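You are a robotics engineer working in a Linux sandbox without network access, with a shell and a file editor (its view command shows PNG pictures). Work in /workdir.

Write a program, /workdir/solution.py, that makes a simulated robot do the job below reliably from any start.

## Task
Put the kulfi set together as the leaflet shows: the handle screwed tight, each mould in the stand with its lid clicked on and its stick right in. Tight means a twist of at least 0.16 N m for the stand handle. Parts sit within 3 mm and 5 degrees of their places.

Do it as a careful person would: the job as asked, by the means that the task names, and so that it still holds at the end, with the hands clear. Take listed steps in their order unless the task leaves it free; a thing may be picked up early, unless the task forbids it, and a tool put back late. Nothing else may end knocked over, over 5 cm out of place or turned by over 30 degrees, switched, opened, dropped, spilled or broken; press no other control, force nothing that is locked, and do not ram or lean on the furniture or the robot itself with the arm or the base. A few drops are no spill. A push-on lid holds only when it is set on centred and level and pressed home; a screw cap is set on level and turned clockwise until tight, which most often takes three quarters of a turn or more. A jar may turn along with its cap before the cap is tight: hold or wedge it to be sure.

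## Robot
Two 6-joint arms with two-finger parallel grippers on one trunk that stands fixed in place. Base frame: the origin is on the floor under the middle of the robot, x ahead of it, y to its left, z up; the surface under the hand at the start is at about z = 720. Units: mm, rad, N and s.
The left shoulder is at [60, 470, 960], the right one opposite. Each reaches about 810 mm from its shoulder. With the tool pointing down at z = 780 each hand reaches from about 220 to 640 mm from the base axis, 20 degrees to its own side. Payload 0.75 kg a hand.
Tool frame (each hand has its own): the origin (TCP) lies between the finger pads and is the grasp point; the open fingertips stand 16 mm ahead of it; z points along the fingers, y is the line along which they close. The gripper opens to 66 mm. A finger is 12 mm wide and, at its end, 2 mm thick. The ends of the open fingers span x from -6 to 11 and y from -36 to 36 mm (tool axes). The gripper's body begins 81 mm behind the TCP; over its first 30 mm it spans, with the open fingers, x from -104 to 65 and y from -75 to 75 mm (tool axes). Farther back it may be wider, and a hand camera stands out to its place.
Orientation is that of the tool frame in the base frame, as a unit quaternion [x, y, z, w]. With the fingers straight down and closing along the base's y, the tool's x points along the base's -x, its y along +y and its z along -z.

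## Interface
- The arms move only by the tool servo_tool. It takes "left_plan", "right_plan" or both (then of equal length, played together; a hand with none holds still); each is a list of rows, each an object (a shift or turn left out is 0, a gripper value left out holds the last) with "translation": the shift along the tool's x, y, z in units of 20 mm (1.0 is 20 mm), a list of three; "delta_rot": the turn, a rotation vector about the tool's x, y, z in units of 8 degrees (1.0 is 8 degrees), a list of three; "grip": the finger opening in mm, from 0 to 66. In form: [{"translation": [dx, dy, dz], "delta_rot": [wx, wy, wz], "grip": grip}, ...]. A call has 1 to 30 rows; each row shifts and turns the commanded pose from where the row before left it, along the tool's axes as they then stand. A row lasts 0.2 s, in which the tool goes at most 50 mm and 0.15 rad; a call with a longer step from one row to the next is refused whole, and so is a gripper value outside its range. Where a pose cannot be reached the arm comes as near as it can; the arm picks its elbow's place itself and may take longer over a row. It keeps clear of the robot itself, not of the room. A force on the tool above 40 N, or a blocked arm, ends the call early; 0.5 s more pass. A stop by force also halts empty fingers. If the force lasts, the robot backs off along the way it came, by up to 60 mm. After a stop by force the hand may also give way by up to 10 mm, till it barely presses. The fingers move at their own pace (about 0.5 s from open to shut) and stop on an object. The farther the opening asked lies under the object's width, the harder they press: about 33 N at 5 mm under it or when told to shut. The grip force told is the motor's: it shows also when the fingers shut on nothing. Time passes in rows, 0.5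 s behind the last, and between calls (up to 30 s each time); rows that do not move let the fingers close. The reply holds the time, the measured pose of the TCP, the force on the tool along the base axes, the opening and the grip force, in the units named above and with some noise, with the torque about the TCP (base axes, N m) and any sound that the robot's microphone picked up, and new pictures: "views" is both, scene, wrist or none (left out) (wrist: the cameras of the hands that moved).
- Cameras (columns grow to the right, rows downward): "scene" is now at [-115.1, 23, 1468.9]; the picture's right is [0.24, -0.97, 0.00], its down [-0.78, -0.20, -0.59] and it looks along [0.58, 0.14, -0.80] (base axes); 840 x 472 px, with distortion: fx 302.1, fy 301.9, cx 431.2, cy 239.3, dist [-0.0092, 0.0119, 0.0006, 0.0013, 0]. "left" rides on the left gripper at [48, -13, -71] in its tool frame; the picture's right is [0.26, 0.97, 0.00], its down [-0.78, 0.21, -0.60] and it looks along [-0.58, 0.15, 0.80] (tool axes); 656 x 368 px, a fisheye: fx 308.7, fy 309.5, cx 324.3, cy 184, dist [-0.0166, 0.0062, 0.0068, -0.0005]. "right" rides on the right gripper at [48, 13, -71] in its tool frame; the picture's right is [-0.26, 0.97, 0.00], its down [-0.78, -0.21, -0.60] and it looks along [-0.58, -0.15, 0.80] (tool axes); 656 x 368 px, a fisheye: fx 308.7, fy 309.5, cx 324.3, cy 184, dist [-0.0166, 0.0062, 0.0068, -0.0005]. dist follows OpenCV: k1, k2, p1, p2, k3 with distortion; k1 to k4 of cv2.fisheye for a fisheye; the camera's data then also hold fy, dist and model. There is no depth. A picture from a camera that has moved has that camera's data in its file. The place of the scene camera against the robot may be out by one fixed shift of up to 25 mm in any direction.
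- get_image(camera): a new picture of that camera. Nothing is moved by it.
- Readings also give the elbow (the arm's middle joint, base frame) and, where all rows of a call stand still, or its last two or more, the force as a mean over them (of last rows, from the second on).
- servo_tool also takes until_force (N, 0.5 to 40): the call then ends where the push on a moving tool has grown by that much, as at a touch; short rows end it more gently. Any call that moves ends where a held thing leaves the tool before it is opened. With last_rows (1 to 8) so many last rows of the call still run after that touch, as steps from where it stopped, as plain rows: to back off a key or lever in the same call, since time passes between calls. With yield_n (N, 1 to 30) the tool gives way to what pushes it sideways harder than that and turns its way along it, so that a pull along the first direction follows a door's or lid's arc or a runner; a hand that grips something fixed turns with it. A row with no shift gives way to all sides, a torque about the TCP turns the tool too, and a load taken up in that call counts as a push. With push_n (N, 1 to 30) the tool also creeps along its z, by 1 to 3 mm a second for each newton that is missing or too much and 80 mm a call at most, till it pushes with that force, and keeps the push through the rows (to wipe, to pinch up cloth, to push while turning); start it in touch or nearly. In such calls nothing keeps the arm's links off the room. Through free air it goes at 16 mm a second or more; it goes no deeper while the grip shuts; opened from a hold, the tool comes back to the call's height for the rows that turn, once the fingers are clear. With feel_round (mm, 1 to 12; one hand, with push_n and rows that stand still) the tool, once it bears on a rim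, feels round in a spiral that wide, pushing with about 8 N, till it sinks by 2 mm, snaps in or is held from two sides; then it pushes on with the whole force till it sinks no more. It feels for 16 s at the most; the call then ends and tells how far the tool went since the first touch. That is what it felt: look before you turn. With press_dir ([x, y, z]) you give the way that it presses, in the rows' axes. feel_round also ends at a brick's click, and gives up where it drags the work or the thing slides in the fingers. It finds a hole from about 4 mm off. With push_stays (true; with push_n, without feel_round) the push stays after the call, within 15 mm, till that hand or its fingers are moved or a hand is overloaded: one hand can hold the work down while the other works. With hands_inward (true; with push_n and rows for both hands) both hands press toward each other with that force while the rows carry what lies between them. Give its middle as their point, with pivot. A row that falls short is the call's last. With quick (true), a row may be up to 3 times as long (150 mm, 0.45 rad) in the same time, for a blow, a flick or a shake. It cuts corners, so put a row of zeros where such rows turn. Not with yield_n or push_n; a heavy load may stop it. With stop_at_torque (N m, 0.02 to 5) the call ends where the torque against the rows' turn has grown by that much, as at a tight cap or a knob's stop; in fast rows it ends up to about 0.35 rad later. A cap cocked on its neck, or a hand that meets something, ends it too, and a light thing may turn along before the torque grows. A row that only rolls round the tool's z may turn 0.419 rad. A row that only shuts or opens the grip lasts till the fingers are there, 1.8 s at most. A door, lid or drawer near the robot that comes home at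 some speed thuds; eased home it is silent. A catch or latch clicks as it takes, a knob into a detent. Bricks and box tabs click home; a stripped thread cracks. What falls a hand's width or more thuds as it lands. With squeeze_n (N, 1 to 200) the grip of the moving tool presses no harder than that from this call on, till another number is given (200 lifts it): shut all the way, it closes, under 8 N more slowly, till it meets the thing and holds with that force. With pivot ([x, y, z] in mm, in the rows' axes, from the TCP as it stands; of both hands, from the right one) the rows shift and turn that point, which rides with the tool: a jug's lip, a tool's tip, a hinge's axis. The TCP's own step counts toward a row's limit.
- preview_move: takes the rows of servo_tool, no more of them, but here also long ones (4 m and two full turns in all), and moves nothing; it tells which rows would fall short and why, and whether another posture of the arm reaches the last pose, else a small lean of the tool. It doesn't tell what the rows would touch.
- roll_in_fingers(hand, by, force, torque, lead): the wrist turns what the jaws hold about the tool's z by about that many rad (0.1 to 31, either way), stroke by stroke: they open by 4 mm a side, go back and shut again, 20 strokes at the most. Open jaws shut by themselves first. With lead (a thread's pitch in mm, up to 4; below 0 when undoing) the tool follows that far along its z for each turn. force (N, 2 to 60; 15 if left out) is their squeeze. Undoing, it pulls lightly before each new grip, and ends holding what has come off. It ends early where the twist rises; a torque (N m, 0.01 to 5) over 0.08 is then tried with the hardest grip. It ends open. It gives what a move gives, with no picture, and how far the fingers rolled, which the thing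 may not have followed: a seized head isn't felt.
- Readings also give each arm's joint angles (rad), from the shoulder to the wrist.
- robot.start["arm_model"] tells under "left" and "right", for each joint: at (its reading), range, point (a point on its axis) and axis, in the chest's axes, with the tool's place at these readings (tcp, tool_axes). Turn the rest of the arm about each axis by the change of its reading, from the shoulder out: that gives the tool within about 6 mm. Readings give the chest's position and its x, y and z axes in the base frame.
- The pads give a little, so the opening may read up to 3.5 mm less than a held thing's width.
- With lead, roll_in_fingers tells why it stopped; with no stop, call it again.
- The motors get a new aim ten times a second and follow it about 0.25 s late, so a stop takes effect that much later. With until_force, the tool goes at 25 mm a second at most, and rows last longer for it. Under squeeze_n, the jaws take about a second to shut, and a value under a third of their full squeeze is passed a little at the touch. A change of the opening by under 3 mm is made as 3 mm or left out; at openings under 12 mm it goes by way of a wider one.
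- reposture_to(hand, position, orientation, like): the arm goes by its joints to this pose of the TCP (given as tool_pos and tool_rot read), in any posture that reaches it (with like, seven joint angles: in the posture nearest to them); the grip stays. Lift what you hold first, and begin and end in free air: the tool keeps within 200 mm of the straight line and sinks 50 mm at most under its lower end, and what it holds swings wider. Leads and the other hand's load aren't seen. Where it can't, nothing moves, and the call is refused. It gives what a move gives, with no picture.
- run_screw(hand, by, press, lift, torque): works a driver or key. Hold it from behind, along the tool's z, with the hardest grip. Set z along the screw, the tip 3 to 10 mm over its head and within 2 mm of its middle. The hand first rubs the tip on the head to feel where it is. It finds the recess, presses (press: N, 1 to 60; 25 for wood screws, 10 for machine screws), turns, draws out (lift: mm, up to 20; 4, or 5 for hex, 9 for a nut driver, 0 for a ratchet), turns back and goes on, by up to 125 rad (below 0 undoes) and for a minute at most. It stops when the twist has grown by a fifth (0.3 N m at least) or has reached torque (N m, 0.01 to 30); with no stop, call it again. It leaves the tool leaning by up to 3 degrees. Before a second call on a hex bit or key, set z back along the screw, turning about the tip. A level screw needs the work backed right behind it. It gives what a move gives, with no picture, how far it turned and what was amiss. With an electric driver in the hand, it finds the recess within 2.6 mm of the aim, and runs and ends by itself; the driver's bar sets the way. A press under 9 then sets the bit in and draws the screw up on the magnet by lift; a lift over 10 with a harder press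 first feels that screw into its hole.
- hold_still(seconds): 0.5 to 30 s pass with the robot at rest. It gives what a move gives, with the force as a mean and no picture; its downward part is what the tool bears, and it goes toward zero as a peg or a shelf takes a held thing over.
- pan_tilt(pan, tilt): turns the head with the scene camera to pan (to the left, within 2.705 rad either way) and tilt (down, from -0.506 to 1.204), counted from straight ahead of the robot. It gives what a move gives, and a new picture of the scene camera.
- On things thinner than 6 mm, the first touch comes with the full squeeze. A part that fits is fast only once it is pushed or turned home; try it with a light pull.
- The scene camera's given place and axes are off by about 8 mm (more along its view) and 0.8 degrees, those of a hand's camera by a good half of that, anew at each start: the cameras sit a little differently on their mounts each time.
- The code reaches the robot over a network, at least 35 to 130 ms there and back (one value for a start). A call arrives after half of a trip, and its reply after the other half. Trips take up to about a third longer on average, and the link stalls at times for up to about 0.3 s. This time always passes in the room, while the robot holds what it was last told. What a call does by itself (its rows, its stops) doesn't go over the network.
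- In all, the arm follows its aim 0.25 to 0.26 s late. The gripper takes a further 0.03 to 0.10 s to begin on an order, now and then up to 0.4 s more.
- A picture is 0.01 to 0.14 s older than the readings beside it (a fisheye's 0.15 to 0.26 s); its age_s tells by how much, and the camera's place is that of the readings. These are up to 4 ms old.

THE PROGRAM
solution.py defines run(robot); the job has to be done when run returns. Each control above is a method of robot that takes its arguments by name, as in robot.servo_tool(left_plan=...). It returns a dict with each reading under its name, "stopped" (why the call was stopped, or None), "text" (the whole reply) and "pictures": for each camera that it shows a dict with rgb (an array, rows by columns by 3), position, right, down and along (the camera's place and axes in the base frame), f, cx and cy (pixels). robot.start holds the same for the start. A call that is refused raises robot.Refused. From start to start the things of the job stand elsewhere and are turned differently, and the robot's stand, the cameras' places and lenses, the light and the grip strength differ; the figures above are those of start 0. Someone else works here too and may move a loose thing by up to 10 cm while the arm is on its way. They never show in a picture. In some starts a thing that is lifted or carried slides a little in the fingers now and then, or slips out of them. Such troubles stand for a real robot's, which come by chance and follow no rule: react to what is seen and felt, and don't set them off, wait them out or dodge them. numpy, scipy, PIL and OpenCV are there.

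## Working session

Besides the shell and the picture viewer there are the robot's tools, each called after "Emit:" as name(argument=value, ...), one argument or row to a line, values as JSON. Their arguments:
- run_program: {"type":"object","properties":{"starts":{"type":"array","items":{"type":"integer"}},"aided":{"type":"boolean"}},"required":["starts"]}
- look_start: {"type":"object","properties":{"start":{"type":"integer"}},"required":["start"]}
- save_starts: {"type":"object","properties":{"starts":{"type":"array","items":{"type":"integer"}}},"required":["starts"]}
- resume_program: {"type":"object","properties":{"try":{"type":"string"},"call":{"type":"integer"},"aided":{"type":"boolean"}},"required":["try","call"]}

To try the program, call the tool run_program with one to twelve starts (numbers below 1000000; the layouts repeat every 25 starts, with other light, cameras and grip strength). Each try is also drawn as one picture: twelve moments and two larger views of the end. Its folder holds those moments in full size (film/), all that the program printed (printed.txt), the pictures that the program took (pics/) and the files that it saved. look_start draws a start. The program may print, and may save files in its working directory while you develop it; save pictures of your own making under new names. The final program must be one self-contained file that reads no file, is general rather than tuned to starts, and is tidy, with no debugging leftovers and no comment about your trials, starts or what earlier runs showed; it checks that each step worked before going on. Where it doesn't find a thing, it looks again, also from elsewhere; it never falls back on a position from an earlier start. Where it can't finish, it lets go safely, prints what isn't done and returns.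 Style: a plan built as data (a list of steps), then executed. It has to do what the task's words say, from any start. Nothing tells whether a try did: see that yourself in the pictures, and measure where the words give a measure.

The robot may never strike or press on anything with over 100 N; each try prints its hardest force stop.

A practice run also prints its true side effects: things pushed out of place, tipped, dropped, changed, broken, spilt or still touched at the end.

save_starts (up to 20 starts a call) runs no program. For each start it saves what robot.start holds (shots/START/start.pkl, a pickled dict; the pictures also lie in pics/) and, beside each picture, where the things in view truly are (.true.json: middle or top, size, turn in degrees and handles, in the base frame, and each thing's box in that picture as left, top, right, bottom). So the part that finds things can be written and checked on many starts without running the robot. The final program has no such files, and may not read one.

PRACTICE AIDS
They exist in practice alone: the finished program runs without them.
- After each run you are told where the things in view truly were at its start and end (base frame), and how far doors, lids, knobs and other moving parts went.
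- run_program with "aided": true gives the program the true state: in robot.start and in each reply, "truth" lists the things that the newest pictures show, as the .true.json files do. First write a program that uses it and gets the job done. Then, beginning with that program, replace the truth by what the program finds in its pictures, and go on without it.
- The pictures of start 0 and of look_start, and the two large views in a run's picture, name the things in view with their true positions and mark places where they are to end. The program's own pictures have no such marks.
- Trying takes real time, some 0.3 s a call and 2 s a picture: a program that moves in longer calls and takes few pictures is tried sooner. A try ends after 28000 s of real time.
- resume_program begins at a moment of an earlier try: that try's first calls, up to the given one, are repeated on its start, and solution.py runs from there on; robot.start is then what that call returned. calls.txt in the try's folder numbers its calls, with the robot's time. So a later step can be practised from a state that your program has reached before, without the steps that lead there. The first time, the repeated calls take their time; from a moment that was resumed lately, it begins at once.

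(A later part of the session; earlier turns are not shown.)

```bash
cd /workdir && cat src/job.py
```

```text
from carry import *  #dev
# ---------------------------------------------------------------- putting the set together

# Where a part goes in: the thing that takes it, the middle of the opening in that thing's axes, and how deep.
Joint = namedtuple("Joint", "base entry depth")

ON_STAND = (MOULD, LID, STICK)
HUB = len(SEATS)
PLACES = [*SEATS, 0 * UP]
LID_FOOT = SEAT_TOP + MOULD_HEIGHT - LID_OVERLAP
FOOT_HEIGHT = {HANDLE: HUB_TOP, MOULD: SEAT_TOP, LID: LID_FOOT, STICK: LID_FOOT + LID_HEIGHT - STICK_SHOULDER}
THREAD_LENGTH = 4.9
SCREW_REACH, SET_REACH = 555.0, 690.0
HALF_STROKE = 2.75
SNUG, TIGHT, WELL_TIGHT = 0.12, 0.18, 0.28


def likely_middle(misses):
    """Where an opening most likely is, from where it seems to be, after a part has missed it at these offsets."""
    spots = box(np.linspace(-4, 4, 33), np.linspace(-4, 4, 33), [0])
    odds = np.exp(-(spots ** 2).sum(1) / 3)
    for miss in misses:
        odds *= 1 - 0.8 * np.exp(-((spots - miss)[:, :2] ** 2).sum(1) / 5)
    return spots[np.argmax(odds)]


class Job(Carrier):
    def __init__(self, robot):
        super().__init__(robot)
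        self.stacks = [[] for _ in PLACES]
        self.clicked, self.misses = {}, []
        self.in_doubt, self.tight, self.looked_over = True, False, False

    # ------------------------------------------------------------ what is done and what is open

    def has_fitted(self, kind, count):
        return kind.count - len(self.loose(kind)) >= count

    def loose(self, kind):
        return [t for t in self.inventory if t.kind is kind and not any(t in stack for stack in self.stacks)]

    def unfit(self, thing):
        """Count a part and those on it as not fitted any more, but a tight handle just as not tight."""
        for stack in self.stacks:
            if thing in stack and not (thing is self.handle and self.tight):
                del stack[stack.index(thing):]
        self.tight &= thing is not self.handle

    def lose(self, thing, reason):
        self.unfit(thing)
        return super().lose(thing, reason)

    def open_joints(self, kind):
        """The joints that a part of that kind can go into next, by the number of their place."""
        if kind is HANDLE:
            return {HUB: Joint(self.stand, STUD_TOP * UP, STUD_TOP - HUB_TOP - THREAD_LENGTH * (not self.tight))}
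        return {number: Joint(self.stand, SEATS[number] + RING_TOP * UP, RING_TOP - SEAT_TOP) if kind is MOULD else
                Joint(stack[-1], MOULD_HEIGHT * UP, LID_OVERLAP) if kind is LID else
                Joint(stack[-1], LID_HEIGHT * UP, STICK_SHOULDER)
                for number, stack in enumerate(self.stacks[:HUB]) if len(stack) == ON_STAND.index(kind)}

    def expect_in(self, thing, joint):
        thing.frame.reset(joint.base.frame, pose(joint.entry - joint.depth * UP), SET_IN)

    def check_seat(self, thing, number):
        T = inv(self.stand.at) @ thing.at
        height = FOOT_HEIGHT[thing.kind] + THREAD_LENGTH * (thing is self.handle and not self.tight)
        off = apply(T, thing.kind.height / 2 * UP) - PLACES[number] - (height + thing.kind.height / 2) * UP
        print("FITTED", thing.kind.name, number, off, T[:2, 2], "t", self.robot.t)  #dev
        if np.linalg.norm(off) > 2.8 or T[2, 2] < np.cos(0.08):
            self.unfit(thing)
            raise Trouble("the %s does not sit in its place" % thing.kind.name)

    # ------------------------------------------------------------ choosing what goes where

    def best_put(self, arm, thing, lean):
        """The least effort to fit a part that is held with that lean, with the heading and the place's number."""
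        best = (np.inf, None, None)
        for number, joint in self.open_joints(thing.kind).items():
            if self.clicked.get(thing, number) == number:
                space = self.space(without=[t for t in self.things if t.rides_on(thing.frame)]
                                   + [joint.base] * (joint.base is not self.stand))
                home = pose(apply(joint.base.at, joint.entry) - joint.depth * UP)
                best = min(best, (*self.best_heading(arm, space, thing.kind, home, lean, joint.depth + 22), number), key=first)
        return best

    def choose(self, kind):
        """The easiest way to pick up a part of that kind so that it can be fitted; the stand is moved if need be."""
        askew = [thing for thing in self.loose(kind) if thing.rides_on(self.stand.frame)]
        for moves_left in (2, 1, 0):
            picks, puts = self.ways_to_pick(askew or self.loose(kind)), {}
            for way in picks:
                if (way.arm, way.lean) not in puts:
                    puts[way.arm, way.lean] = way._replace(cost=way.cost + self.best_put(way.arm, way.thing, way.lean)[0])
            best = min(puts.values(), key=first)
            print("CHOOSE", kind.name, best.arm.hand, "lean %.0f pick %.1f all %.1f" % (np.degrees(best.lean), picks[0].cost, best.cost))  #dev
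            if best.cost < (picks[0].cost + EASY if moves_left == 2 and not askew else np.inf):
                return best
            if moves_left:
                self.bring_stand(self.place_cost(picks[0].arm, kind))
        if kind is STICK:
            raise Trouble("no hand can bring a stick to its place")
        return picks[0]

    def place_cost(self, arm, kind):
        """How awkward the open places are for an arm, as a function of the stand's pose."""
        seats = np.array([SEATS[number] for number in self.open_joints(MOULD if kind is HANDLE else kind)])

        def cost(T):
            outward, to_shoulder = (seats @ T[:3, :3].T)[:, :2], (SHOULDER[arm.hand] - apply(T, seats))[:, :2]
            distance = np.linalg.norm(to_shoulder, axis=1)
            facing = (outward * to_shoulder).sum(1) / (RING_SPACING * distance)
            each = np.maximum(np.abs(distance - 440) - 70, 0) / 40 + 4 * np.maximum(-0.3 - facing, 0)
            return each.min() + np.minimum(each, 4).mean() + 5 * (kind is HANDLE and self.beyond_reach(arm, T))
        return cost

    def beyond_reach(self, setter, T):
        """By how much the stand at T is too far for that arm to set the handle on, or for any arm to turn it."""
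        return max(0.0, min(span(arm, T[:3, 3]) for arm in self.arms) - SCREW_REACH, span(setter, T[:3, 3]) - SET_REACH)

    # ------------------------------------------------------------ fitting a part

    def fit(self, kind):
        """Bring one more part of that kind into its joint."""
        if not self.holder():
            self.take(self.choose(kind))
        arm = self.holder()
        thing, watcher, lean = arm.held, self.other(arm), held_lean(arm.held)
        _, heading, number = self.best_put(arm, thing, lean)
        if number is None or thing.kind is not kind:
            if thing.kind is kind is STICK:
                self.bring_stand(self.place_cost(arm, kind))
            else:
                self.put_down(arm)
            raise Trouble("the %s could not be fitted the way it was held" % thing.kind.name)
        joint, axes, aside = self.open_joints(kind)[number], hand_axes(heading, lean), likely_middle(self.misses)
        if thing in self.clicked:
            joint.base.frame.reset(self.stand.frame, pose(SEATS[number] + SEAT_TOP * UP), FIXED)

        def foot(height):
            return apply(joint.base.at, joint.entry) + aside + height * UP

        def held_at(height):
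            return upright_pose(thing.frame.T, foot(height), axes)

        self.go_to_work(arm, [held_at(22), held_at(-joint.depth)])
        self.check_hold(arm)
        self.watch(watcher, foot(3), [backed(held_at(-joint.depth), 60), held_at(-joint.depth), held_at(8)], [thing])
        self.see(watcher, thing)
        arm.move(held_at(11), step=5.0)
        arm.creep(thing.frame.T[:3, 3], foot(5))
        self.check_hold(arm)
        self.see(watcher, thing)
        try:
            self.heard = ""
            self.lower(arm, foot, joint.depth - 3 * (kind is STICK))
            if kind is LID and thing not in self.clicked:
                self.click(arm, foot(0), axes)
                self.clicked[thing] = number
        except Trouble:
            arm.move(shifted(arm.at, (foot(20) - thing.at[:3, 3]) * UP), step=8.0)
            raise
        finally:
            for part in [self.stand] + self.stacks[number]:
                self.doubt(part, 0.4)
        self.expect_in(thing, joint)
        self.let_go(arm)
        self.confirm(thing, arm, watcher)
        self.check_seat(thing, number)
        self.stacks[number].append(thing)

    def see(self, arm, thing):
        """Make sure of where a part is against the stand; a mould needs no more than the camera of its own hand."""
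        stand_seen, seen = self.look(arm, self.stand, thing)
        if stand_seen is False or not (seen or thing.kind is MOULD):
            self.confirm(thing if stand_seen and thing.rides_on(self.stand.frame) else self.stand, arm)
            raise Trouble("the %s is not to be seen at the stand" % thing.kind.name)

    def lower(self, arm, foot, depth):
        """Let the held part down into its joint, but not where it is held up."""
        thing = arm.held
        arm.settle(thing.frame.T[:3, 3], foot(2.5), 0.8, 1.5, 4)
        landed = None
        for height in [h for h in (-1.5, -4, -8, -14, -23, -36, -52) if h > 2 - depth] + [-depth]:
            arm.creep(thing.frame.T[:3, 3], foot(height), free=False)
            off = thing.at[:3, 3] - foot(height)
            landed = off + likely_middle(self.misses) if landed is None else landed
            print("    lower", height, thing.at[:3, 3] - foot(0), arm.force)  #dev
            if off[2] > (3.2 if height > -5 else 6.0):
                self.misses.append(landed)
                raise Trouble("the %s does not go in" % thing.kind.name)

    def click(self, arm, middle, axes):
        """Press the held lid down, harder and harder, until it snaps."""
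        lid, trim = arm.held, 0 * UP
        for force in range(5, 34, 4):
            off = (middle - lid.at[:3, 3]) * (1, 1, 0)
            trim = np.clip(trim + 0.5 * off, -3, 3)
            stopped = arm.press(upright_pose(lid.frame.T, lid.at[:3, 3] + off + trim, axes), LID.pad, force)
            print("    press", force, lid.at[:3, 3] - middle, lid.at[:2, 2] * 57.3, arm.force)  #dev
            if stopped or "snap" in self.heard:
                break
        arm.press(upright_pose(lid.frame.T, np.r_[middle[:2], lid.at[2, 3]], axes), LID.pad, 0)
        if "snap" not in self.heard:
            raise Trouble("the lid does not click")

    # ------------------------------------------------------------ the handle

    def set_handle_on(self):
        setter = self.holder() or self.ways_to_pick([self.handle])[0].arm
        if self.beyond_reach(setter, self.stand.at) > 10 and not self.handle.rides_on(self.stand.frame):
            if setter.held:
                self.put_down(setter)
            self.bring_stand(self.place_cost(setter, HANDLE))
        self.fit(HANDLE)

    def screw(self):
        """Turn the handle, stroke by stroke and pressing the stand down, until a slow stroke is stopped by the twist."""
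        stand, handle = self.stand, self.handle
        arm = nearest(self.arms, stand.at[:3, 3])

        def on_knob(roll=-HALF_STROKE):
            upright = pose(apply(handle.at, HANDLE.grip_height * UP) - HANDLE.grip_height * UP)
            return grasp_pose(HANDLE, upright, bearing(arm.hand, stand.at[:3, 3]) - roll, 0.0)

        def stroke(angle, pace, push, twist):
            arm.move(on_knob())
            arm.settle(HANDLE.pad, apply(handle.at, HANDLE.grip_height * UP), 0.9, 2.5, 3)
            self.shut_on(arm, handle)
            arm.press(on_knob(), HANDLE.pad, push)
            stopped = arm.roll(angle, pace, stop_at_torque=twist)
            self.state(arm, "rolled %s %.2f %.2f" % (bool(stopped), twist, arm.joints[5] + HALF_STROKE))  #dev
            arm.press(arm.at, HANDLE.pad, 0)
            arm.grip(HANDLE.grip_width + FINGER_ROOM)
            arm.roll(-HALF_STROKE - arm.joints[5])
            stand.frame.loosen(SLID * (2, 2, 1, 1, 1, 5))
            handle.frame.reset(stand.frame, pose(handle.frame.T[2, 3] * UP), (0.2, 0.2, 1.0, 0.005, 0.005, 1e-4))
            self.see(self.other(arm), handle)
            print("  foot", handle.frame.T[:3, 3], self.true(handle), self.true(stand))  #dev
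            return "torque" in str(stopped)

        sweep = [on_knob(roll) for roll in np.linspace(-HALF_STROKE, HALF_STROKE, 7)]
        self.go_to_work(arm, [backed(on_knob(), 45)] + sweep, HANDLE.grip_width + FINGER_ROOM)
        self.watch(self.other(arm), apply(stand.at, 80 * UP), sweep, [handle, stand])
        self.see(self.other(arm), handle)
        print("  foot", handle.frame.T[:3, 3], self.true(handle), self.true(stand))  #dev
        wanted = WELL_TIGHT
        for _ in range(10):
            if stroke(2 * HALF_STROKE, 0.3, 8, SNUG):
                self.tight = stroke(0.56, 0.02, 14, wanted) and handle.frame.T[2, 3] < HUB_TOP + 1.5
                wanted = max(TIGHT, wanted - 0.05)
            if self.tight:
                return arm.move(backed(on_knob(), 45))
        raise Trouble("the handle does not get tight")

    # ------------------------------------------------------------ checking and recovering

    def take_stock(self):
        """Free the hands that hold nothing, and find all things whose places are not known."""
        for arm in self.arms:
            if arm.held and arm.width < EMPTY:
                print(self.lose(arm.held, "has slipped out of the fingers"))
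            if arm.shut and not arm.held:
                self.let_go(arm)
        self.survey()
        for thing in self.missing:
            if not (self.stand.found and thing.kind in FOOT_HEIGHT and self.find_on_stand(thing)):
                raise Trouble("a %s cannot be found" % thing.kind.name)
        self.in_doubt = False

    def find_on_stand(self, thing):
        """Look for a part in the joints that it may have dropped into."""
        for number, joint in self.open_joints(thing.kind).items():
            self.expect_in(thing, joint)
            thing.found = True
            thing.found = self.inspect(thing)
            if thing.found:
                if thing.kind is not LID or thing in self.clicked:
                    self.stacks[number].append(thing)
                return True
        return False

    def look_over(self):
        """See the handle, the lids and the sticks anew, and check that each sits in its place."""
        parts = [(t, number) for number, stack in enumerate(self.stacks) for t in stack if t.kind is not MOULD]
        for thing, _ in parts:
            self.doubt(thing)
            thing.seen = False
        for thing, _ in parts:
            if not thing.seen:
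                self.confirm(thing)
        for thing, number in parts:
            self.check_seat(thing, number)
        self.looked_over = True

    def note_trouble(self):
        self.try_elsewhere()
        self.in_doubt = True

    def forget_troubles(self):
        self.spent_sights.clear()
        self.misses.clear()

    def give_up(self):
        """Set down what is held, and take the hands away."""
        for arm in self.arms:
            with suppress(Trouble, self.robot.Refused):
                if arm.held:
                    self.put_down(arm)
                elif arm.shut:
                    self.let_go(arm)
        with suppress(Trouble, self.robot.Refused):
            self.park_both()


# ---------------------------------------------------------------- the plan

Step = namedtuple("Step", "goal do is_done attempts")


def make_plan(job):
    fittings = [Step(goal % count, partial(job.fit, kind), partial(job.has_fitted, kind, count), 10)
                for kind, goal in ((MOULD, "put mould %d in the stand"), (LID, "click lid %d on"), (STICK, "put stick %d in"))
                for count in range(1, kind.count + 1)]
    return [Step("find all the parts", job.take_stock, lambda: not job.in_doubt, 4),
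            Step("set the handle on the stand", job.set_handle_on, partial(job.has_fitted, HANDLE, 1), 10),
            Step("screw the handle tight", job.screw, lambda: job.tight, 6),
            *fittings,
            Step("look the set over", job.look_over, lambda: job.looked_over, 4),
            Step("take the hands clear", job.park_both, job.parked, 3)]


def run(robot):
    """Always do the first step of the plan that is not done, so that what has come undone is done again."""
    robot = Counted(robot)  #dev
    job = Job(robot)
    job = dev_job(job)  #dev
    plan, failures = make_plan(job), Counter()
    while undone := [step for step in plan if not step.is_done()]:
        step = undone[0]
        checkpoint(job, "s%02d" % plan.index(step))  #dev
        if failures[step.goal] == step.attempts:
            job.give_up()
            print("Not done:", "; ".join(step.goal for step in plan if not step.is_done()))
            return
        if step.goal not in failures:
            job.forget_troubles()
        try:
            step.do()
        except (Trouble, robot.Refused, np.linalg.LinAlgError) as trouble:
            print("TROUBLE", job.robot.n, "t", job.robot.t, end=" ")  #dev
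            print("%s: %s" % (step.goal, trouble))
            job.note_trouble()
        failures[step.goal] += not step.is_done()
    print("The kulfi set is put together.")
```

```bash
cd /workdir && cat src/carry.py src/survey.py src/eyes.py
```

```text
from survey import *  #dev
# ---------------------------------------------------------------- moving things about the table

Way = namedtuple("Way", "cost arm thing lean heading")

EASY = 1.2
STAND_WEIGHT = 5.0


def lean_cost(lean):
    return 1.5 * (lean - 0.15) ** 2 + 2 * max(0.0, -lean)


def carry_poses(way, change, count=9):
    """Tool poses along a shift and turn of the thing that is held that way."""
    return [grasp_pose(way.thing.kind, shifted(way.thing.at, share * change[:3]), way.heading + share * change[5], way.lean)
            for share in np.linspace(0, 1, count)]


class Carrier(Survey):
    def rise(self, thing):
        """How far a thing has to be lifted to come free."""
        if thing.rides_on(self.stand.frame):
            return {MOULD: 55.0, STICK: 85.0}.get(thing.kind, 25.0)
        return 52.0 if thing.kind is STICK else 25.0

    def ways_to_pick(self, things):
        """The ways to pick up any one of these things, the easiest first."""
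        ways = [Way(cost + lean_cost(lean), arm, thing, lean, heading)
                for thing in things for space in [self.space(without=[thing])] for arm in self.free_arms for lean in LEANS
                for cost, heading in [self.best_heading(arm, space, thing.kind, thing.at, lean, self.rise(thing))]
                if np.isfinite(cost)]
        if not ways:
            raise Trouble("no hand can get at a %s" % things[0].kind.name)
        return sorted(ways, key=first)

    def take(self, way):
        self.pick(way.arm, way.thing, way.heading, way.lean)
        rise = self.rise(way.thing)
        self.take_along(way.arm, way.thing)
        way.arm.move(shifted(way.arm.at, rise * UP))
        self.check_hold(way.arm)

    def put_down(self, arm, path=()):
        """Stand the held thing on a free spot of the table, away from a path of the stand."""
        thing, kind, lean = arm.held, arm.held.kind, held_lean(arm.held)
        space = self.space(without=[thing])
        taken = np.vstack([space.balls[:-1, :2]] + [apply(T, STAND.cloud[::8])[:, :2] for T in path])
        spots = [np.r_[SHOULDER[arm.hand][:2], self.world.table.at[2, 3]] + r * spoke
                 for r in range(330, 680, 30) for spoke in spokes(72)]
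        near = [(max(0.0, 80 - room) / 20 + np.linalg.norm(spot - thing.at[:3, 3]) / 200, spot)
                for spot in spots if self.on_table(spot, 60.0)
                for room in [np.linalg.norm(taken - spot[:2], axis=1).min()] if room > kind.radius + 20]
        least, heading, foot = np.inf, None, None
        for base, spot in sorted(near, key=first):
            if base < least:
                cost, turn = self.best_heading(arm, space, kind, pose(spot), lean, 25.0)
                least, heading, foot = min((least, heading, foot), (base + cost / 2, turn, spot), key=first)
        if foot is None:
            raise Trouble("there is no room on the table for the %s" % kind.name)

        def held_at(height):
            return upright_pose(thing.frame.T, foot + height * UP, hand_axes(heading, lean))

        self.go_to_work(arm, [held_at(20), held_at(0)])
        self.check_hold(arm)
        arm.move(held_at(7), step=5.0)
        arm.creep(thing.frame.T[:3, 3], foot - 0.5 * UP, free=False)
        thing.frame.reset(self.world.table, pose(thing.at[:3, 3] * (1, 1, 0)), 3 * SLID)
        self.let_go(arm)
        self.confirm(thing, arm)

    def stand_moves(self, cost):
        """Shifts and turns of the stand, the best first, each with how high to carry it and what is in the way."""
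        here, choices = self.stand.at, []
        others = [t for t in self.things if not t.rides_on(self.stand.frame) and t.frame.parent is self.world.table]
        clouds = [apply(t.at, t.kind.cloud)[::3] for t in others]
        points, owner = np.vstack(clouds), np.repeat(np.arange(len(others)), [len(c) for c in clouds])
        shifts = [0 * UP] + [r * spoke for r in (25, 50, 80, 110, 145, 180, 220, 260, 310) for spoke in spokes(24)]
        changes = [np.r_[shift, 0, 0, turn] for shift in shifts if self.on_table(here[:3, 3] + shift, 95.0)
                   for turn in np.radians(np.arange(-180, 181, 15))]
        rated = [(cost(nudge(here, d)) + np.linalg.norm(d[:3]) / 250 + 0.15 * abs(d[5]), d) for d in changes]
        for base, change in sorted(rated, key=first):
            if sum(choice[0] < base for choice in choices) > 40:
                break
            poses = between(here, nudge(here, change), 30.0, 0.3)
            gaps = np.array([np.abs(apply(inv(T), points)[:, :2]).max(1) - PLATE for T in poses])
            swept = {others[k] for k in owner[gaps.min(0) < 7]}
            blocking = {others[k] for k in owner[gaps[-1] < 14]} | {t for t in swept if t.kind is not LID}
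            if all(t.kind in (MOULD, LID, HANDLE) for t in blocking):
                lift = 38.0 if swept - blocking else 10.0
                choices.append((base + 2.5 * len(blocking) + lift / 30, change, lift, blocking))
        return [choice[1:] for choice in sorted(choices, key=first)]

    def bring_stand(self, cost):
        """Carry the stand to where the cost is least, after clearing its path."""
        for change, lift, blocking in self.stand_moves(cost):
            if np.linalg.norm(change[:3]) < 30 and abs(change[5]) < 0.3:
                return
            if self.way_to_carry(change, lift, blocking):
                print("STAND", self.stand.at[:2, 3], change[[0, 1, 5]], lift, [t.kind.name for t in blocking])  #dev
                for thing in blocking:
                    self.take(self.ways_to_pick([thing])[0])
                    self.put_down(self.holder(), [nudge(self.stand.at, change * share) for share in np.linspace(0, 1, 9)])
                return self.carry_stand(change, lift)

    def way_to_carry(self, change, lift, without=()):
        """The easiest way to hold the stand, by its handle or else its stud, all through a move; or None."""
        grip = self.handle if self.handle.rides_on(self.stand.frame) else self.stand
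        width, ways = grip.kind.grip_width + FINGER_ROOM, []
        space = self.space(without=[grip, *without])
        rest = self.space(without=[t for t in self.things if t.rides_on(self.stand.frame)] + [*without])
        for arm in self.free_arms:
            for lean in LEANS[1:9]:
                for heading in bearing(arm.hand, grip.at[:3, 3]) + TURNS:
                    way = Way(lean_cost(lean), arm, grip, lean, heading)
                    ends = carry_poses(way, change, 2)
                    if max(wrist_reach(arm.hand, T) for T in ends) < EASY_REACH:
                        ways.append(way._replace(cost=way.cost + sum(effort(arm.hand, T, 20) for T in ends)))
        for way in sorted(ways, key=first)[:25]:
            poses = carry_poses(way, change)
            moving = [shifted(T, lift * UP) for T in poses] + [poses[-1], backed(poses[-1], 60)]
            if (space.least(way.arm, [poses[0], backed(poses[0], 30), backed(poses[0], 70)], width) > 4
                    and rest.least(way.arm, moving, width) > 8
                    and np.abs(np.diff([solve(way.arm.hand, T) for T in poses], axis=0)).max() < 1):
                return way
        return None

    def carry_stand(self, change, lift):
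        way = self.way_to_carry(change, lift)
        if not way:
            raise Trouble("no hand can get at the stand")
        arm = way.arm
        self.pick(arm, way.thing, way.heading, way.lean, carry_poses(way, change))
        start, hold, trim = self.stand.at, inv(self.stand.at) @ arm.at, arm.trim
        try:
            arm.trim = trim + arm.give(STAND_WEIGHT * UP)
            arm.settle(0 * UP, arm.at[:3, 3] + lift * UP, 4.0, 2.5, 3)
            self.state(arm, "lifted")  #dev
            arm.move(*[shifted(nudge(start, change * share), lift * UP) @ hold for share in np.linspace(0, 1, 5)], step=12.0)
            self.state(arm, "carried")  #dev
        finally:
            arm.trim = trim
            self.set_stand_down(arm, hold)

    def set_stand_down(self, arm, hold):
        """Leave the stand under the hand, which has had the pose hold in the stand's axes."""
        T = inv(self.world.table.at) @ arm.at @ inv(hold)
        self.stand.frame.reset(self.world.table, pose(T[:3, 3] * (1, 1, 0), rot_z(azimuth(T[:3, 0]))), 3 * SLID)
        if arm.width > EMPTY:
            arm.move(self.stand.at @ hold, step=3.0, free=False)
            arm.creep(0 * UP, (self.stand.at @ hold)[:3, 3] - UP, free=False)
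        self.state(arm, "down")  #dev
        self.let_go(arm)
        self.confirm(self.stand, arm)
from moves import *  #dev
# ---------------------------------------------------------------- finding the things

HEAD_TILT = 0.9
HEAD_DOUBT = np.repeat([14.0, 0.012], 3)
SEARCH_PLACES = [(330, 250), (560, 250), (280, 0), (480, 0), (330, 480), (560, 480), (680, 100)]


class Survey(Hands):
    def __init__(self, robot):
        super().__init__(robot)
        self.head = self.table_view = self.table_top = None
        self.places = table_grid((300, 600), (-400, 400), 4)
        self.stand_views = dict.fromkeys(HANDS, 0)

    def beyond_table(self, points):
        """By how many pixels points lie outside the table top as the head camera sees it."""
        return (self.table_view.pixels(points) @ self.table_top[:, :2].T + self.table_top[:, 2]).max(1)

    def on_table(self, point, radius):
        return self.beyond_table(point + radius * spokes(12)).max() < 0

    def view_from_head(self):
        self.park_both()
        if self.head is None:
            self.read(self.robot.pan_tilt(pan=0.0, tilt=HEAD_TILT))
        picture = Picture(self.robot.get_image(camera="scene")["pictures"]["scene"])
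        self.head = self.head or Frame(self.world, None, picture.given, HEAD_DOUBT)
        self.table_view = Overview(picture, self.head, self.places)
        self.table_top = self.table_view.table_top()
        grid = table_grid((150, 1000), (-800, 800), 4)
        self.places = grid[self.beyond_table(grid) < 15]
        return self.table_view

    def overviews(self):
        """Views of the table: from the head, then from the hands at one place after the other."""
        yield self.view_from_head()
        for x, y in SEARCH_PLACES:
            for arm in self.free_arms:
                with suppress(NoWay):
                    self.watch(arm, np.array([x, y * np.sign(SHOULDER[arm.hand][1]), TABLE_Z]))
                    picture = Picture(self.robot.get_image(camera=arm.hand)["pictures"][arm.hand])
                    yield Overview(picture, arm.camera, self.places)

    def note(self, view, thing, T):
        """Take in that a view shows a thing at T."""
        T = shifted(T, -TABLE_Z * UP)
        if thing is self.stand:
            T = min((T @ pose(R=rot_z(k * np.pi / 2)) for k in range(4)), key=lambda T: -T[:3, 0] @ thing.frame.T[:3, 0])
        tilt = 0.03 if thing.kind is STICK else 1e-3
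        turn = 0.07 if lies(T) else 0.04 if thing is self.stand else 1e-4
        thing.frame.reset(self.world.table, T, (300, 300, 0.05, tilt, tilt, turn), thing.kind.grip_height)
        X, J, cov = self.world.expect(view.camera, thing.frame)
        offset = thing.kind.grip_height * X[:3, 2]
        ray = unit(X[:3, 3] + offset)
        across = (np.eye(3) - np.outer(ray, ray)) @ carried(offset)[:3] / 3.0
        self.world.learn(J, cov, np.zeros(6), across.T @ across)
        thing.found, thing.seen = True, not thing.kind.support

    def explained(self, view, kind, T):
        """Whether what looks like a thing of that kind at T is a part of one that is already known."""
        eye, point = view.camera.at[:3, 3], apply(T, [kind.grip_height * UP])
        solids = [(t.kind.shape, shifted(t.at, -eye), 4.0) for t in self.things if t.kind.support and t is not self.stand]
        on_stand = self.stand.found and np.abs(apply(inv(self.stand.at), T[:3, 3])[:2]).max() < PLATE
        return bool(kind.support and (on_stand or hidden_by(solids, 1.3 * (point - eye))[0]))

    def calibrate(self):
        """Learn the errors of each arm and its camera by looking at the stand from several sides."""
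        for arm in sorted(self.arms, key=lambda arm: span(arm, self.stand.at[:3, 3])):
            while self.stand_views[arm.hand] < 3:
                self.stand_views[arm.hand] += 1
                self.inspect(self.stand, arm)
                self.try_elsewhere()
                if min(self.stand_views.values()) == 3:
                    self.spent_sights.clear()

    def adopt(self, view, thing, hits):
        """Take a thing to be at the best of the poses that nothing else explains and, seen from near, fit its edges."""
        for hit in list(hits):
            if not thing.found and not self.explained(view, thing.kind, hits[hit]):
                self.note(view, thing, hits.pop(hit))
                print("  spot", thing.kind.name, hit, self.true(thing))  #dev
                if view.camera is not self.head and not thing.seen:
                    thing.found = bool(self.recognise(view.picture, view.camera, thing, 0.04))

    def survey(self):
        """Look for all that is not seen yet, in one view after the other, and make sure of each with a hand camera."""
        views = self.overviews()
        while (kinds := {thing.kind for thing in self.inventory if not thing.seen}) and (view := next(views, None)):
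            hits = {kind: dict(enumerate(view.spot_all(kind.looks, self.places, kind.count + 4))) for kind in kinds}
            while True:
                for thing in self.missing:
                    self.adopt(view, thing, hits[thing.kind])
                unsure = next((thing for thing in self.things if not thing.seen), None)
                if not unsure:
                    break
                with suppress(NoWay):
                    self.inspect(unsure)
                unsure.found = unsure.seen
                if self.stand.seen:
                    self.calibrate()
from room import *  #dev
# ---------------------------------------------------------------- keeping track with the hand cameras

# Doubt about a pose, in its parent's axes: three shifts and three turns.
SLID = np.array([1.0, 1.0, 0.01, 1e-4, 1e-4, 0.03])
IN_FINGERS = np.array([1.0, 0.3, 1.0, 0.012, 0.03, 0.012])
LOOSE = np.array([1.0, 1.0, 1.0, 0.015, 0.015, 1e-4])
SET_IN = np.array([0.6, 0.6, 2.0, 0.01, 0.01, 1e-4])


class Bench:
    """The arms, the things before them and what has been heard."""

    def __init__(self, robot):
        self.robot, self.world, self.heard = robot, World(), ""
        self.inventory = [Thing(self.world, kind) for kind in KINDS for _ in range(kind.count)]
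        self.stand, self.handle = self.inventory[:2]
        self.arms = [Arm(robot, self.world, hand, self.read) for hand in HANDS]
        self.finger_views = dict.fromkeys(HANDS, 0)
        for arm in self.arms:
            arm.stay()

    def read(self, reply):
        for arm in self.arms:
            arm.read(reply)
        self.heard += str(reply.get("heard") or "")
        self.dev_read(reply)  #dev

    def other(self, arm):
        return self.arms[1 - self.arms.index(arm)]

    def holder(self):
        return next((arm for arm in self.arms if arm.held), None)

    @property
    def free_arms(self):
        return [arm for arm in self.arms if not arm.held]

    @property
    def missing(self):
        return [thing for thing in self.inventory if not thing.found]

    @property
    def things(self):
        """The things whose places are known."""
        return [t for t in self.inventory if t.found and (self.stand.found or not t.rides_on(self.stand.frame))]

    def space(self, arm=None, without=(), balls=()):
        """The things that stay where they are and, given an arm, the other arm; over all that may be anywhere."""
        riding = [t for t in self.things if arm and t.rides_on(arm.tool)]
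        balls = [*balls] + [arm_cloud(a.hand, a.joints, a.width) for a in self.arms if arm and a is not arm]
        unsure = [apply(t.at, t.kind.cloud)[:, 2].max() + 25 for t in self.inventory
                  if t.kind.support and not (t.seen and t in self.things)]
        return Space([t for t in self.things if t not in without and t not in riding], balls, max([TABLE_Z] + unsure))

    def blockers(self, camera, thing):
        back = inv(camera)
        hands = [(shape, back @ arm.at, 1.0) for arm in self.arms for shape in (finger_solids(round(arm.width)), BODY)
                 if shape is not BODY or np.linalg.norm(arm.camera.at[:3, 3] - camera[:3, 3]) > 1]
        return hands + [(PLATFORM, back, 0.0)] + [(t.kind.shape, back @ t.at, 0.3) for t in self.things if t is not thing]

    def recognise(self, picture, camera, thing, extra=0.0):
        """Take in where a picture shows a thing: True, False if it is not there, None if it cannot tell."""
        T, J, cov = self.world.expect(camera, thing.frame)
        fit = locate(picture, thing.kind.shape, T, cov, self.blockers(camera.at, thing), 8 if thing.kind is STAND else 4)
        if not fit or fit.count < (120 if thing.kind is STAND else 22):
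            return None
        found = camera.at @ fit.T
        twin = any(np.linalg.norm(found[:3, 3] - t.at[:3, 3]) < 2 * thing.kind.radius
                   for t in self.things if t.kind is thing.kind and t is not thing)
        good = bool(fit.support - fit.luck > thing.kind.support + extra and fit.surprise < 30 and not twin)
        self.dev_fit(picture, thing, fit, good, T, cov, camera)  #dev
        if good:
            thing.seen = True
            self.world.learn(J, cov, difference(fit.T, T), fit.information)
        return good

    def search(self, picture, camera, thing):
        """Like recognise, with more and more doubt about the place while the thing is not found."""
        seen = self.recognise(picture, camera, thing)
        for scale in (3, 10):
            if seen is False:
                cov = self.world.cov.copy()
                self.doubt(thing, scale)
                seen = bool(self.recognise(picture, camera, thing, 0.04))
                if not seen:
                    self.world.cov = cov
        return seen

    def doubt(self, thing, scale=1.0):
        held = isinstance(thing.frame.parent, Tool)
        flat = thing.frame.parent is self.world.table and (thing.kind is not STICK or lies(thing.at))
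        thing.frame.loosen(scale * (IN_FINGERS if held else SLID if flat else LOOSE), thing.kind.grip_height)

    def look(self, arm, *wanted):
        """Take a picture with a hand camera; tells for each wanted thing whether it was seen."""
        picture = Picture(self.robot.get_image(camera=arm.hand)["pictures"][arm.hand])
        self.dev_picture(picture, arm)  #dev
        if self.finger_views[arm.hand] < 4 and arm.width > 60:
            self.finger_views[arm.hand] += 1
            T, J, cov = self.world.expect(arm.camera, arm.tool)
            fit = locate(picture, finger_edges(arm.width), T, cov, [])
            if fit and fit.support > 0.6:
                self.world.learn(J, cov, difference(fit.T, T), fit.information)
        seen = {}
        for thing in sorted(self.things, key=lambda t: (t.kind is not STAND, t not in wanted)):
            if thing in wanted:
                seen[thing] = self.search(picture, arm.camera, thing)
            elif thing.kind.support and np.linalg.norm(thing.at[:3, 3] - arm.camera.at[:3, 3]) < 400:
                self.recognise(picture, arm.camera, thing, 0.03)
        self.dev_looked(arm, wanted)  #dev
        return [seen.get(thing) for thing in wanted]
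```

```bash
cd /workdir && cat src/moves.py src/arm.py; cat build.sh
```

```text
from eyes import *  #dev
# ---------------------------------------------------------------- choosing poses, picking up and setting down

LEANS = np.radians([-12, 0, 12, 24, 35, 45, 53, 60, 66, 72, 81, 90])
TURNS = np.radians([0, -15, 15, -30, 30, -45, 45, -60, 60, -80, 80, -100, 100, -125, 125, -150, 150])
FINGER_ROOM, EMPTY = 20.0, 3.5
PARKED = {hand: pose((320, y, 1020), DOWN) for hand, y in zip(HANDS, (550, -550))}


def bearing(hand, point):
    return azimuth(point - SHOULDER[hand])


def span(arm, point):
    return np.linalg.norm((point - SHOULDER[arm.hand])[:2])


def nearest(arms, point):
    return min(arms, key=lambda arm: span(arm, point))


def grasp_pose(kind, T, heading, lean):
    """The tool pose that holds a thing of that kind at T; heading and lean count as if it were tipped upright."""
    R = align(UP, T[:3, 2]) @ hand_axes(heading, lean)
    pad = np.maximum(kind.pad, (20.5 - kind.grip_width / 2) * UP) if lies(T) else kind.pad
    return pose(apply(T, kind.grip_height * UP) - R @ pad, R)


def backed(T, distance):
    """A tool pose drawn back and up; a flat one also gets steeper, which keeps the wrist bent."""
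    steeper = np.cross(UP, T[:3, 2]) * max(0.0, T[2, 2] + 0.7) / 60
    return nudge(T, distance * np.r_[unit(0.5 * UP - T[:3, 2]), steeper])


def upright_pose(held, foot, axes):
    """The tool pose, turned least from axes, at which a thing held at that pose stands upright on foot."""
    R = align(axes @ held[:3, 2], UP) @ axes
    return pose(foot - R @ held[:3, 3], R)


def held_lean(thing):
    """The lean at which the tool holds a thing upright."""
    return np.arctan2(-thing.frame.T[0, 2], -thing.frame.T[2, 2])


def effort(hand, T, gap):
    """How much speaks against working at a tool pose with that clearance."""
    if gap < 4:
        return np.inf
    q = solve(hand, T)
    return (max(0.0, 16 - gap) ** 2 / 40 + max(0.0, wrist_reach(hand, T) - 540) / 40 + max(0.0, 0.5 - q[4]) * 4
            + 2 * (q[3] * np.sin(q[4])) ** 2 + 0.2 * q[3] ** 2 + 0.1 * q[5] ** 2)


class Hands(Bench):
    def __init__(self, robot):
        super().__init__(robot)
        self.sight, self.spent_sights = -UP, []

    def try_elsewhere(self):
        """Shun the side from which a hand has last come or looked."""
        self.spent_sights.append(self.sight)

    def reluctance(self, arm, T):
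        return 3.0 * sum((T @ arm.camera.T)[:3, 2] @ sight > 0.94 for sight in self.spent_sights)

    def travel(self, arm, target, width=None):
        """Go to a tool pose by a free way, and set empty fingers to that width there."""
        goal, self.sight = inverse(arm.hand, target), (target @ arm.camera.T)[:3, 2]
        if goal is None:
            raise NoWay("a place is out of the %s arm's reach" % arm.hand)
        if np.abs(target - arm.at).max() > 0.01:
            load = arm.held and (arm.held.kind, arm.held.frame.T)
            corners = route(self.space(arm), arm, arm.joints, goal, arm.width, load)
            pace = 35.0 if load else 55.0
            arm.track([q for a, b in zip(corners, corners[1:]) for q in [*joint_steps(a, b, pace), b]])
        if width is not None and abs(width - arm.width) > 3:
            arm.grip(width)

    def park(self, arm):
        self.travel(arm, PARKED[arm.hand])

    def parked(self):
        return all(np.linalg.norm((arm.at - PARKED[arm.hand])[:3, 3]) < 45 for arm in self.arms)

    def park_both(self):
        with suppress(NoWay):
            self.park(self.arms[1])
        for arm in self.arms:
            self.park(arm)

    def go_to_work(self, arm, poses, width=None):
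        """Travel to the first of some tool poses; the other arm is parked if it is in the way of any."""
        other = self.other(arm)
        space = Space([], [arm_cloud(other.hand, other.joints, other.width)])
        if min(space.clearance(arm, solve(arm.hand, T), OPEN) for T in poses) > 0:
            with suppress(NoWay):
                return self.travel(arm, poses[0], width)
        try:
            self.park(other)
            self.travel(arm, poses[0], width)
        except NoWay:
            self.park_both()
            self.travel(arm, poses[0], width)

    def view_pose(self, arm, point, heading, lean, distance):
        R, mount = hand_axes(heading, lean), arm.camera.T
        return pose(point - R @ (mount[:3, 3] + distance * unit(mount[:3, 2] - 0.12 * mount[:3, 1])), R)

    def watch(self, arm, point, busy=(), besides=()):
        """Bring an arm's camera to where it sees a point well, clear of the other arm's busy poses."""
        worker = self.other(arm)
        space = self.space(arm, balls=[arm_cloud(worker.hand, solve(worker.hand, T), OPEN) for T in busy])
        marks = np.vstack([point + 20 * spokes(8), point + np.outer((0, 5, 10, 20), UP)])
        solids = [(PLATFORM, pose(25 * UP))] + [(t.kind.shape, t.at) for t in self.things if t not in besides]
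        solids += [(shape, busy[-1] if busy else worker.at) for shape in (BODY, finger_solids(30))]
        choices = []
        for T in [arm.at] + [self.view_pose(arm, point, bearing(arm.hand, point) + turn, lean, distance)
                             for turn in TURNS[[0, 3, 4, 7, 8, 9, 10]] for lean in (-0.15, 0.1, 0.35, 0.6)
                             for distance in (180, 230, 290, 360, 440)]:
            eye, along = (T @ arm.camera.T)[:3, [3, 2]].T
            sight, distance = unit(point - eye), np.linalg.norm(point - eye)
            cost = effort(arm.hand, T, space.least(arm, [T], OPEN) - 12)
            if np.isfinite(cost) and sight @ along > 0.95 and distance < 450:
                hidden = hidden_by([(shape, shifted(at, -eye), 0.0) for shape, at in solids + [(finger_solids(OPEN), T)]],
                                   marks - eye).mean()
                head_on = 1 - (sight @ busy[-1][:3, 1]) ** 2 if busy else 0.0
                choices.append((0.3 * cost + 6 * hidden + distance / 120 + 1.2 * head_on ** 2 + self.reluctance(arm, T)
                                + 0.4 * (np.abs(T - arm.at).max() > 0.01), T))
        for _, T in sorted(choices, key=first)[:12]:
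            with suppress(NoWay):
                return self.travel(arm, T, OPEN)
        raise NoWay("the %s camera finds no place to look from" % arm.hand)

    def inspect(self, thing, arm=None, places=2):
        """Go and look at a thing, from that many places if need be; tells whether it is there."""
        point = apply(thing.at, 0.6 * thing.kind.height * UP)
        arm = arm or nearest(self.free_arms, point)
        try:
            self.watch(arm, point, besides=[thing])
        except NoWay:
            self.park_both()
            self.watch(arm, point, besides=[thing])
        seen = bool(self.look(arm, thing)[0])
        if not seen and places > 1:
            self.try_elsewhere()
            seen = self.inspect(thing, arm, places - 1)
            self.spent_sights.pop()
        return seen

    def confirm(self, thing, *arms):
        """See a thing from where these hand cameras are, or else from elsewhere."""
        if not any([self.look(arm, thing)[0] for arm in arms]) and not self.inspect(thing):
            raise self.lose(thing, "is not where it was left")
        print("  ", self.true(thing))  #dev

    def lose(self, thing, reason):
        """Forget where a thing is; returns the trouble to raise."""
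        thing.found = thing.seen = self.stand.seen = False
        thing.frame.reset(self.world.table, pose(R=thing.at[:3, :3] if thing is self.stand else np.eye(3)), FIXED)
        for arm in self.arms:
            arm.held = None if arm.held is thing else arm.held
        return Trouble("the %s %s" % (thing.kind.name, reason))

    def best_heading(self, arm, space, kind, T, lean, rise):
        """The least effort, and its heading, to hold a thing at T and to come and go there."""
        best = (np.inf, 0.0)
        for heading in (azimuth(T[:3, 2]) if lies(T) else bearing(arm.hand, T[:3, 3])) + TURNS:
            grasp = grasp_pose(kind, T, heading, lean)
            if wrist_reach(arm.hand, grasp) < EASY_REACH and effort(arm.hand, grasp, np.inf) < best[0]:
                poses = [grasp, backed(grasp, 30), backed(grasp, 70), shifted(grasp, rise * UP)]
                gap = space.least(arm, poses, kind.grip_width + FINGER_ROOM)
                best = min(best, (effort(arm.hand, grasp, gap) + self.reluctance(arm, grasp) / 2, heading))
        return best

    def pick(self, arm, thing, heading, lean, later=()):
        """Go to a thing, looking at it on the way, and shut the fingers on it."""
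        kind = thing.kind

        def grasp():
            return grasp_pose(kind, thing.at, heading, lean)

        self.go_to_work(arm, [backed(grasp(), 70), grasp(), *later], min(OPEN, kind.grip_width + FINGER_ROOM))
        for distance in (28, 0):
            if not self.look(arm, thing)[0]:
                raise self.lose(thing, "is not where it was")
            arm.move(backed(grasp(), distance + 3 * (kind.pad is PAD_END or lies(thing.at))))
        self.look(arm, thing)
        arm.settle(kind.pad, apply(grasp(), kind.pad), 1.0, 1.2, 3)
        self.shut_on(arm, thing)

    def shut_on(self, arm, thing):
        arm.grip(0)
        if abs(arm.width - thing.kind.grip_width + 1.5) > 3.5:
            raise self.lose(thing, "did not come between the fingers")

    def take_along(self, arm, thing):
        """Let a thing ride in the shut fingers, which have centred it between them."""
        held = inv(arm.at) @ thing.at
        axis = unit(held[:3, 2] * (1, 0, 1))
        middle = apply(held, thing.kind.grip_height * UP) * (1, 0, 1)
        centred = pose(middle - thing.kind.grip_height * axis, align(held[:3, 2], axis) @ held[:3, :3])
        thing.frame.reset(arm.tool, centred, IN_FINGERS, thing.kind.grip_height)
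        arm.held = thing

    def check_hold(self, arm):
        thing = arm.held
        self.doubt(thing, 0.5)
        self.look(arm, thing)
        if arm.width < EMPTY:
            raise self.lose(thing, "is no longer in the fingers")

    def let_go(self, arm):
        arm.held = None
        arm.grip(arm.width + FINGER_ROOM + 1)
        arm.move(backed(arm.at, 60))
from spot import *  #dev
# ---------------------------------------------------------------- moving a soft arm exactly

# The lead, in rad, that a joint's aim needs against friction, and for each N m of weight that the joint bears.
FRICTION = np.array([5.3, 3.8, 3.4, 1.8, 2.0, 5.2]) / 1000
FRICTION_PER_LOAD = np.array([0.0, 1.1, 1.4, 0.0, 0.0, 0.0]) / 1000
SAG_PER_LOAD = np.array([0.0, -2.8, -1.8, -22.0, -18.0, 0.0]) / 1000
STIFFNESS = np.array([75.0, 195.0, 205.0, 35.0, 75.0, 10.0]) * 1000
STILL = np.array([0.5, 0.6, 0.7, 0.8, 0.8, 2.0]) / 1000
ROW_UNITS, ROW_GRAIN = np.repeat([20.0, np.radians(8)], 3), 0.005
OPEN = 66.0


class Trouble(Exception):
    """A step did not go as it should."""


class NoWay(Trouble):
    """An arm cannot get to a pose; nothing has moved."""


def read_joints(reply, hand):
    """Joint angles, refined with the finer readings of the tool's and the elbow's places."""
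    read = np.delete(reply[hand + "_joint angles"], 2) * MIRROR[hand]
    tool = pose(reply[hand + "_tool_pos"], Rotation.from_quat(reply[hand + "_tool_rot"]).as_matrix())
    T, points, axes = chain(hand, read)
    weight = np.repeat([10.0, 1250.0], 3)
    elbow = np.zeros((3, 6))
    elbow[:, :2] = np.cross(axes[:2], points[2] - points[0]).T
    A = np.vstack([jacobian(hand, read) * weight[:, None], 10 * elbow, 2500 * np.eye(6)])
    b = np.r_[difference(tool, T) * weight, 10 * (reply[hand + "_elbow"] - points[2]), np.zeros(6)]
    return read + np.linalg.lstsq(A, b, rcond=None)[0]


def between(A, B, step=25.0, turn=0.1):
    """Evenly spaced poses from just after A to B."""
    d = difference(B, A)
    n = int(max(1, np.ceil(np.linalg.norm(d[:3]) / step), np.ceil(np.linalg.norm(d[3:]) / turn)))
    return [nudge(A, d * (i + 1) / n) for i in range(n)]


class Arm:
    """One arm. Each joint sticks until its aim leads it by more than its friction, so the aim gets that lead."""

    def __init__(self, robot, world, hand, on_reply):
        self.robot, self.hand, self.on_reply = robot, hand, on_reply
        self.tool = Tool(world, hand, read_joints(robot.start, hand))
        self.aim = forward(hand, self.tool.q)
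        self.trim = np.zeros(6)
        mount = inv(self.aim) @ Picture(robot.start["pictures"][hand]).given
        self.camera = Frame(world, self.tool, mount, np.repeat([3.8, 0.006], 3))
        self.held, self.shut = None, False
        self.read(robot.start)

    @property
    def at(self):
        return self.tool.at

    @property
    def joints(self):
        return self.tool.true_joints(self.tool.q)

    def read(self, reply):
        self.tool.moved_to(read_joints(reply, self.hand))
        self.width = reply[self.hand + "_gripper_width"]
        self.force, self.moment = np.array(reply[self.hand + "_force"]), np.array(reply[self.hand + "_moment"])  #dev

    def send(self, aims, rest=1, grip=None, turn=0.14, **options):
        """Play tool aims as rows; returns why the arm was stopped, or None."""
        rows = []
        dev = dict(hand=self.hand, q0=self.tool.q, a0=solve(self.hand, self.aim), aims=[solve(self.hand, T) for T in aims[-3:]])  #dev
        for target in aims:
            for T in between(self.aim, target, 45.0, turn):
                row = np.round(difference(inv(self.aim) @ T, np.eye(4)) / ROW_UNITS / ROW_GRAIN) * ROW_GRAIN
                rows.append({"translation": row[:3].tolist(), "delta_rot": row[3:].tolist()})
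                T = self.aim @ nudge(np.eye(4), row * ROW_UNITS)
                self.aim = pose(T[:3, 3], rot(rotvec(T[:3, :3])))
        rows += [{"translation": [0.0, 0.0, 0.0]} for _ in range(rest)]
        if grip is not None:
            rows[0]["grip"] = float(np.clip(grip, 0, OPEN))
        for start in range(0, len(rows), 30):
            reply = self.robot.servo_tool(**{self.hand + "_plan": rows[start:start + 30]}, **options)
            self.on_reply(reply)
            if reply["stopped"]:
                self.stay()
                return reply["stopped"]
        dev_move(self, dev, rest)  #dev
        return None

    def stay(self):
        """Make the pose that is read the arm's aim, so that the aim is known again."""
        self.aim = forward(self.hand, self.tool.q)
        with suppress(self.robot.Refused):
            self.on_reply(self.robot.reposture_to(
                hand=self.hand, position=self.aim[:3, 3].tolist(),
                orientation=Rotation.from_matrix(self.aim[:3, :3]).as_quat().tolist(),
                like=np.insert(self.tool.q * MIRROR[self.hand], 2, 0.0).tolist()))

    def sag(self, q):
        return self.trim + SAG_PER_LOAD * gravity_torques(self.hand, q)

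    def friction(self, q):
        return FRICTION + FRICTION_PER_LOAD * np.abs(gravity_torques(self.hand, q))

    def lag(self):
        """How far the aim leads each joint, counted from the middle of the friction's band."""
        return solve(self.hand, self.aim) - self.tool.q - self.sag(self.tool.q)

    def learn_sag(self, way):
        """Correct the middle of the friction's band after a free move that ended with the joints going that way."""
        lag, friction = self.lag(), self.friction(self.tool.q)
        pushed = np.where(way != 0, way, np.sign(lag) * (np.abs(lag) > friction))
        error = np.clip(np.abs(pushed) * (lag - pushed * friction), -0.02, 0.02)
        self.trim = np.clip(self.trim + 0.6 * error, -0.05, 0.05)

    def track(self, joints, free=True):
        """Follow true joint angles, one set a row."""
        last, way, aims = self.tool.q, np.zeros(6), []
        for q in map(self.tool.motor_joints, joints):
            moving = np.abs(q - last) > STILL
            turning = moving & (np.sign(q - last) != way)
            way = np.where(moving, np.sign(q - last), way)
            lead = self.sag(q) + way * self.friction(q)
            if turning[:3].any() and (not aims or np.abs(q - last).max() < 0.03):
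                aims.append(forward(self.hand, last + lead))
            last = np.where(moving, q, last)
            aims.append(forward(self.hand, last + lead))
        stopped = self.send(aims, rest=2)
        if stopped:
            raise Trouble(stopped)
        if free and np.linalg.norm(forward(self.hand, joints[-1])[:3, 3] - self.at[:3, 3]) > 40:
            print("  short", forward(self.hand, joints[-1])[:3, 3], self.at[:3, 3], self.lag())  #dev
            self.stay()
            raise Trouble("the %s arm fell short" % self.hand)
        if free:
            self.learn_sag(way * moving)

    def move(self, *targets, step=10.0, free=True):
        """In straight lines through true tool poses."""
        poses = [T for A, B in zip((self.at,) + targets, targets) for T in between(A, B, step)]
        joints = [inverse(self.hand, T) for T in poses]
        if any(q is None for q in joints):
            raise NoWay("a place is out of the %s arm's reach" % self.hand)
        self.track(joints, free)

    def creep(self, point, goal, free=True):
        """Shift the aim, without turning it, so that a point of the tool comes to goal."""
        before, lag, here = self.tool.q, self.lag(), apply(self.at, point)
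        to_joints = np.linalg.inv(jacobian(self.hand, before))[:, :3]
        to_point = (carried(here - self.at[:3, 3]) @ jacobian(self.hand, self.tool.true_joints(before)))[:3]
        friction = np.maximum(self.friction(before), np.abs(lag))
        shift = wanted = goal - here
        for pitch in (2.0, 0.5, 0.15):
            shifts = shift + pitch * (np.indices((17, 17, 17)).reshape(3, -1).T - 8)
            lead = lag + shifts @ to_joints.T
            miss = (lead - np.clip(lead, -friction, friction)) @ to_point.T - wanted
            cost = (miss ** 2) @ (1, 1, 0.3) + 0.003 * ((shifts - wanted) ** 2).sum(1)
            shift = shifts[np.argmin(cost)]
        stopped = self.send(between(self.aim, shifted(self.aim, shift), 5.0), rest=2)
        if stopped:
            raise Trouble(stopped)
        if free:
            moved = self.tool.q - before
            self.learn_sag(np.sign(moved) * (np.abs(moved) > 2 * STILL))

    def settle(self, point, goal, across=0.6, up=1.2, tries=5):
        for _ in range(tries):
            miss = goal - apply(self.at, point)
            print("    miss", miss.round(1))  #dev
            if np.hypot(miss[0], miss[1]) < across and abs(miss[2]) < up:
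                break
            self.creep(point, goal)

    def give(self, force, point=0 * UP):
        """The lead that the joints need to bring a force to bear at a point of the tool."""
        return jacobian(self.hand, self.joints).T @ np.r_[force, np.cross(self.at[:3, :3] @ point, force)] / STIFFNESS

    def press(self, T, point, force):
        """Aim so that a point of the tool, held up at the tool pose T, pushes straight down with that force."""
        q = self.tool.motor_joints(solve(self.hand, T))
        aim = forward(self.hand, q + self.sag(q) + self.give(-force * UP, point))
        return self.send(between(self.aim, aim, 4.0))

    def roll(self, angle, turn=0.4, **options):
        """Turn the last joint alone."""
        count = int(np.ceil(abs(angle) / turn))
        aims = [self.aim @ pose(R=rot_z(angle * (i + 1) / count)) for i in range(count)]
        return self.send(aims, turn=turn + 0.01, **options)

    def grip(self, width):
        self.shut = width == 0
        self.send([], grip=width)
#!/bin/bash
# usage: build.sh file1 file2 ... (in src/, without .py); dev hooks are kept if 'dev' is among the files
cd /workdir; : > solution.py
if [[ " $* " == *" dev "* ]]; then PAT='^from .*#dev$'; else PAT='#dev$'; fi
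for f in "$@"; do grep -v "$PAT" src/$f.py >> solution.py; printf '\n\n' >> solution.py; done
python3 -m py_compile solution.py
```

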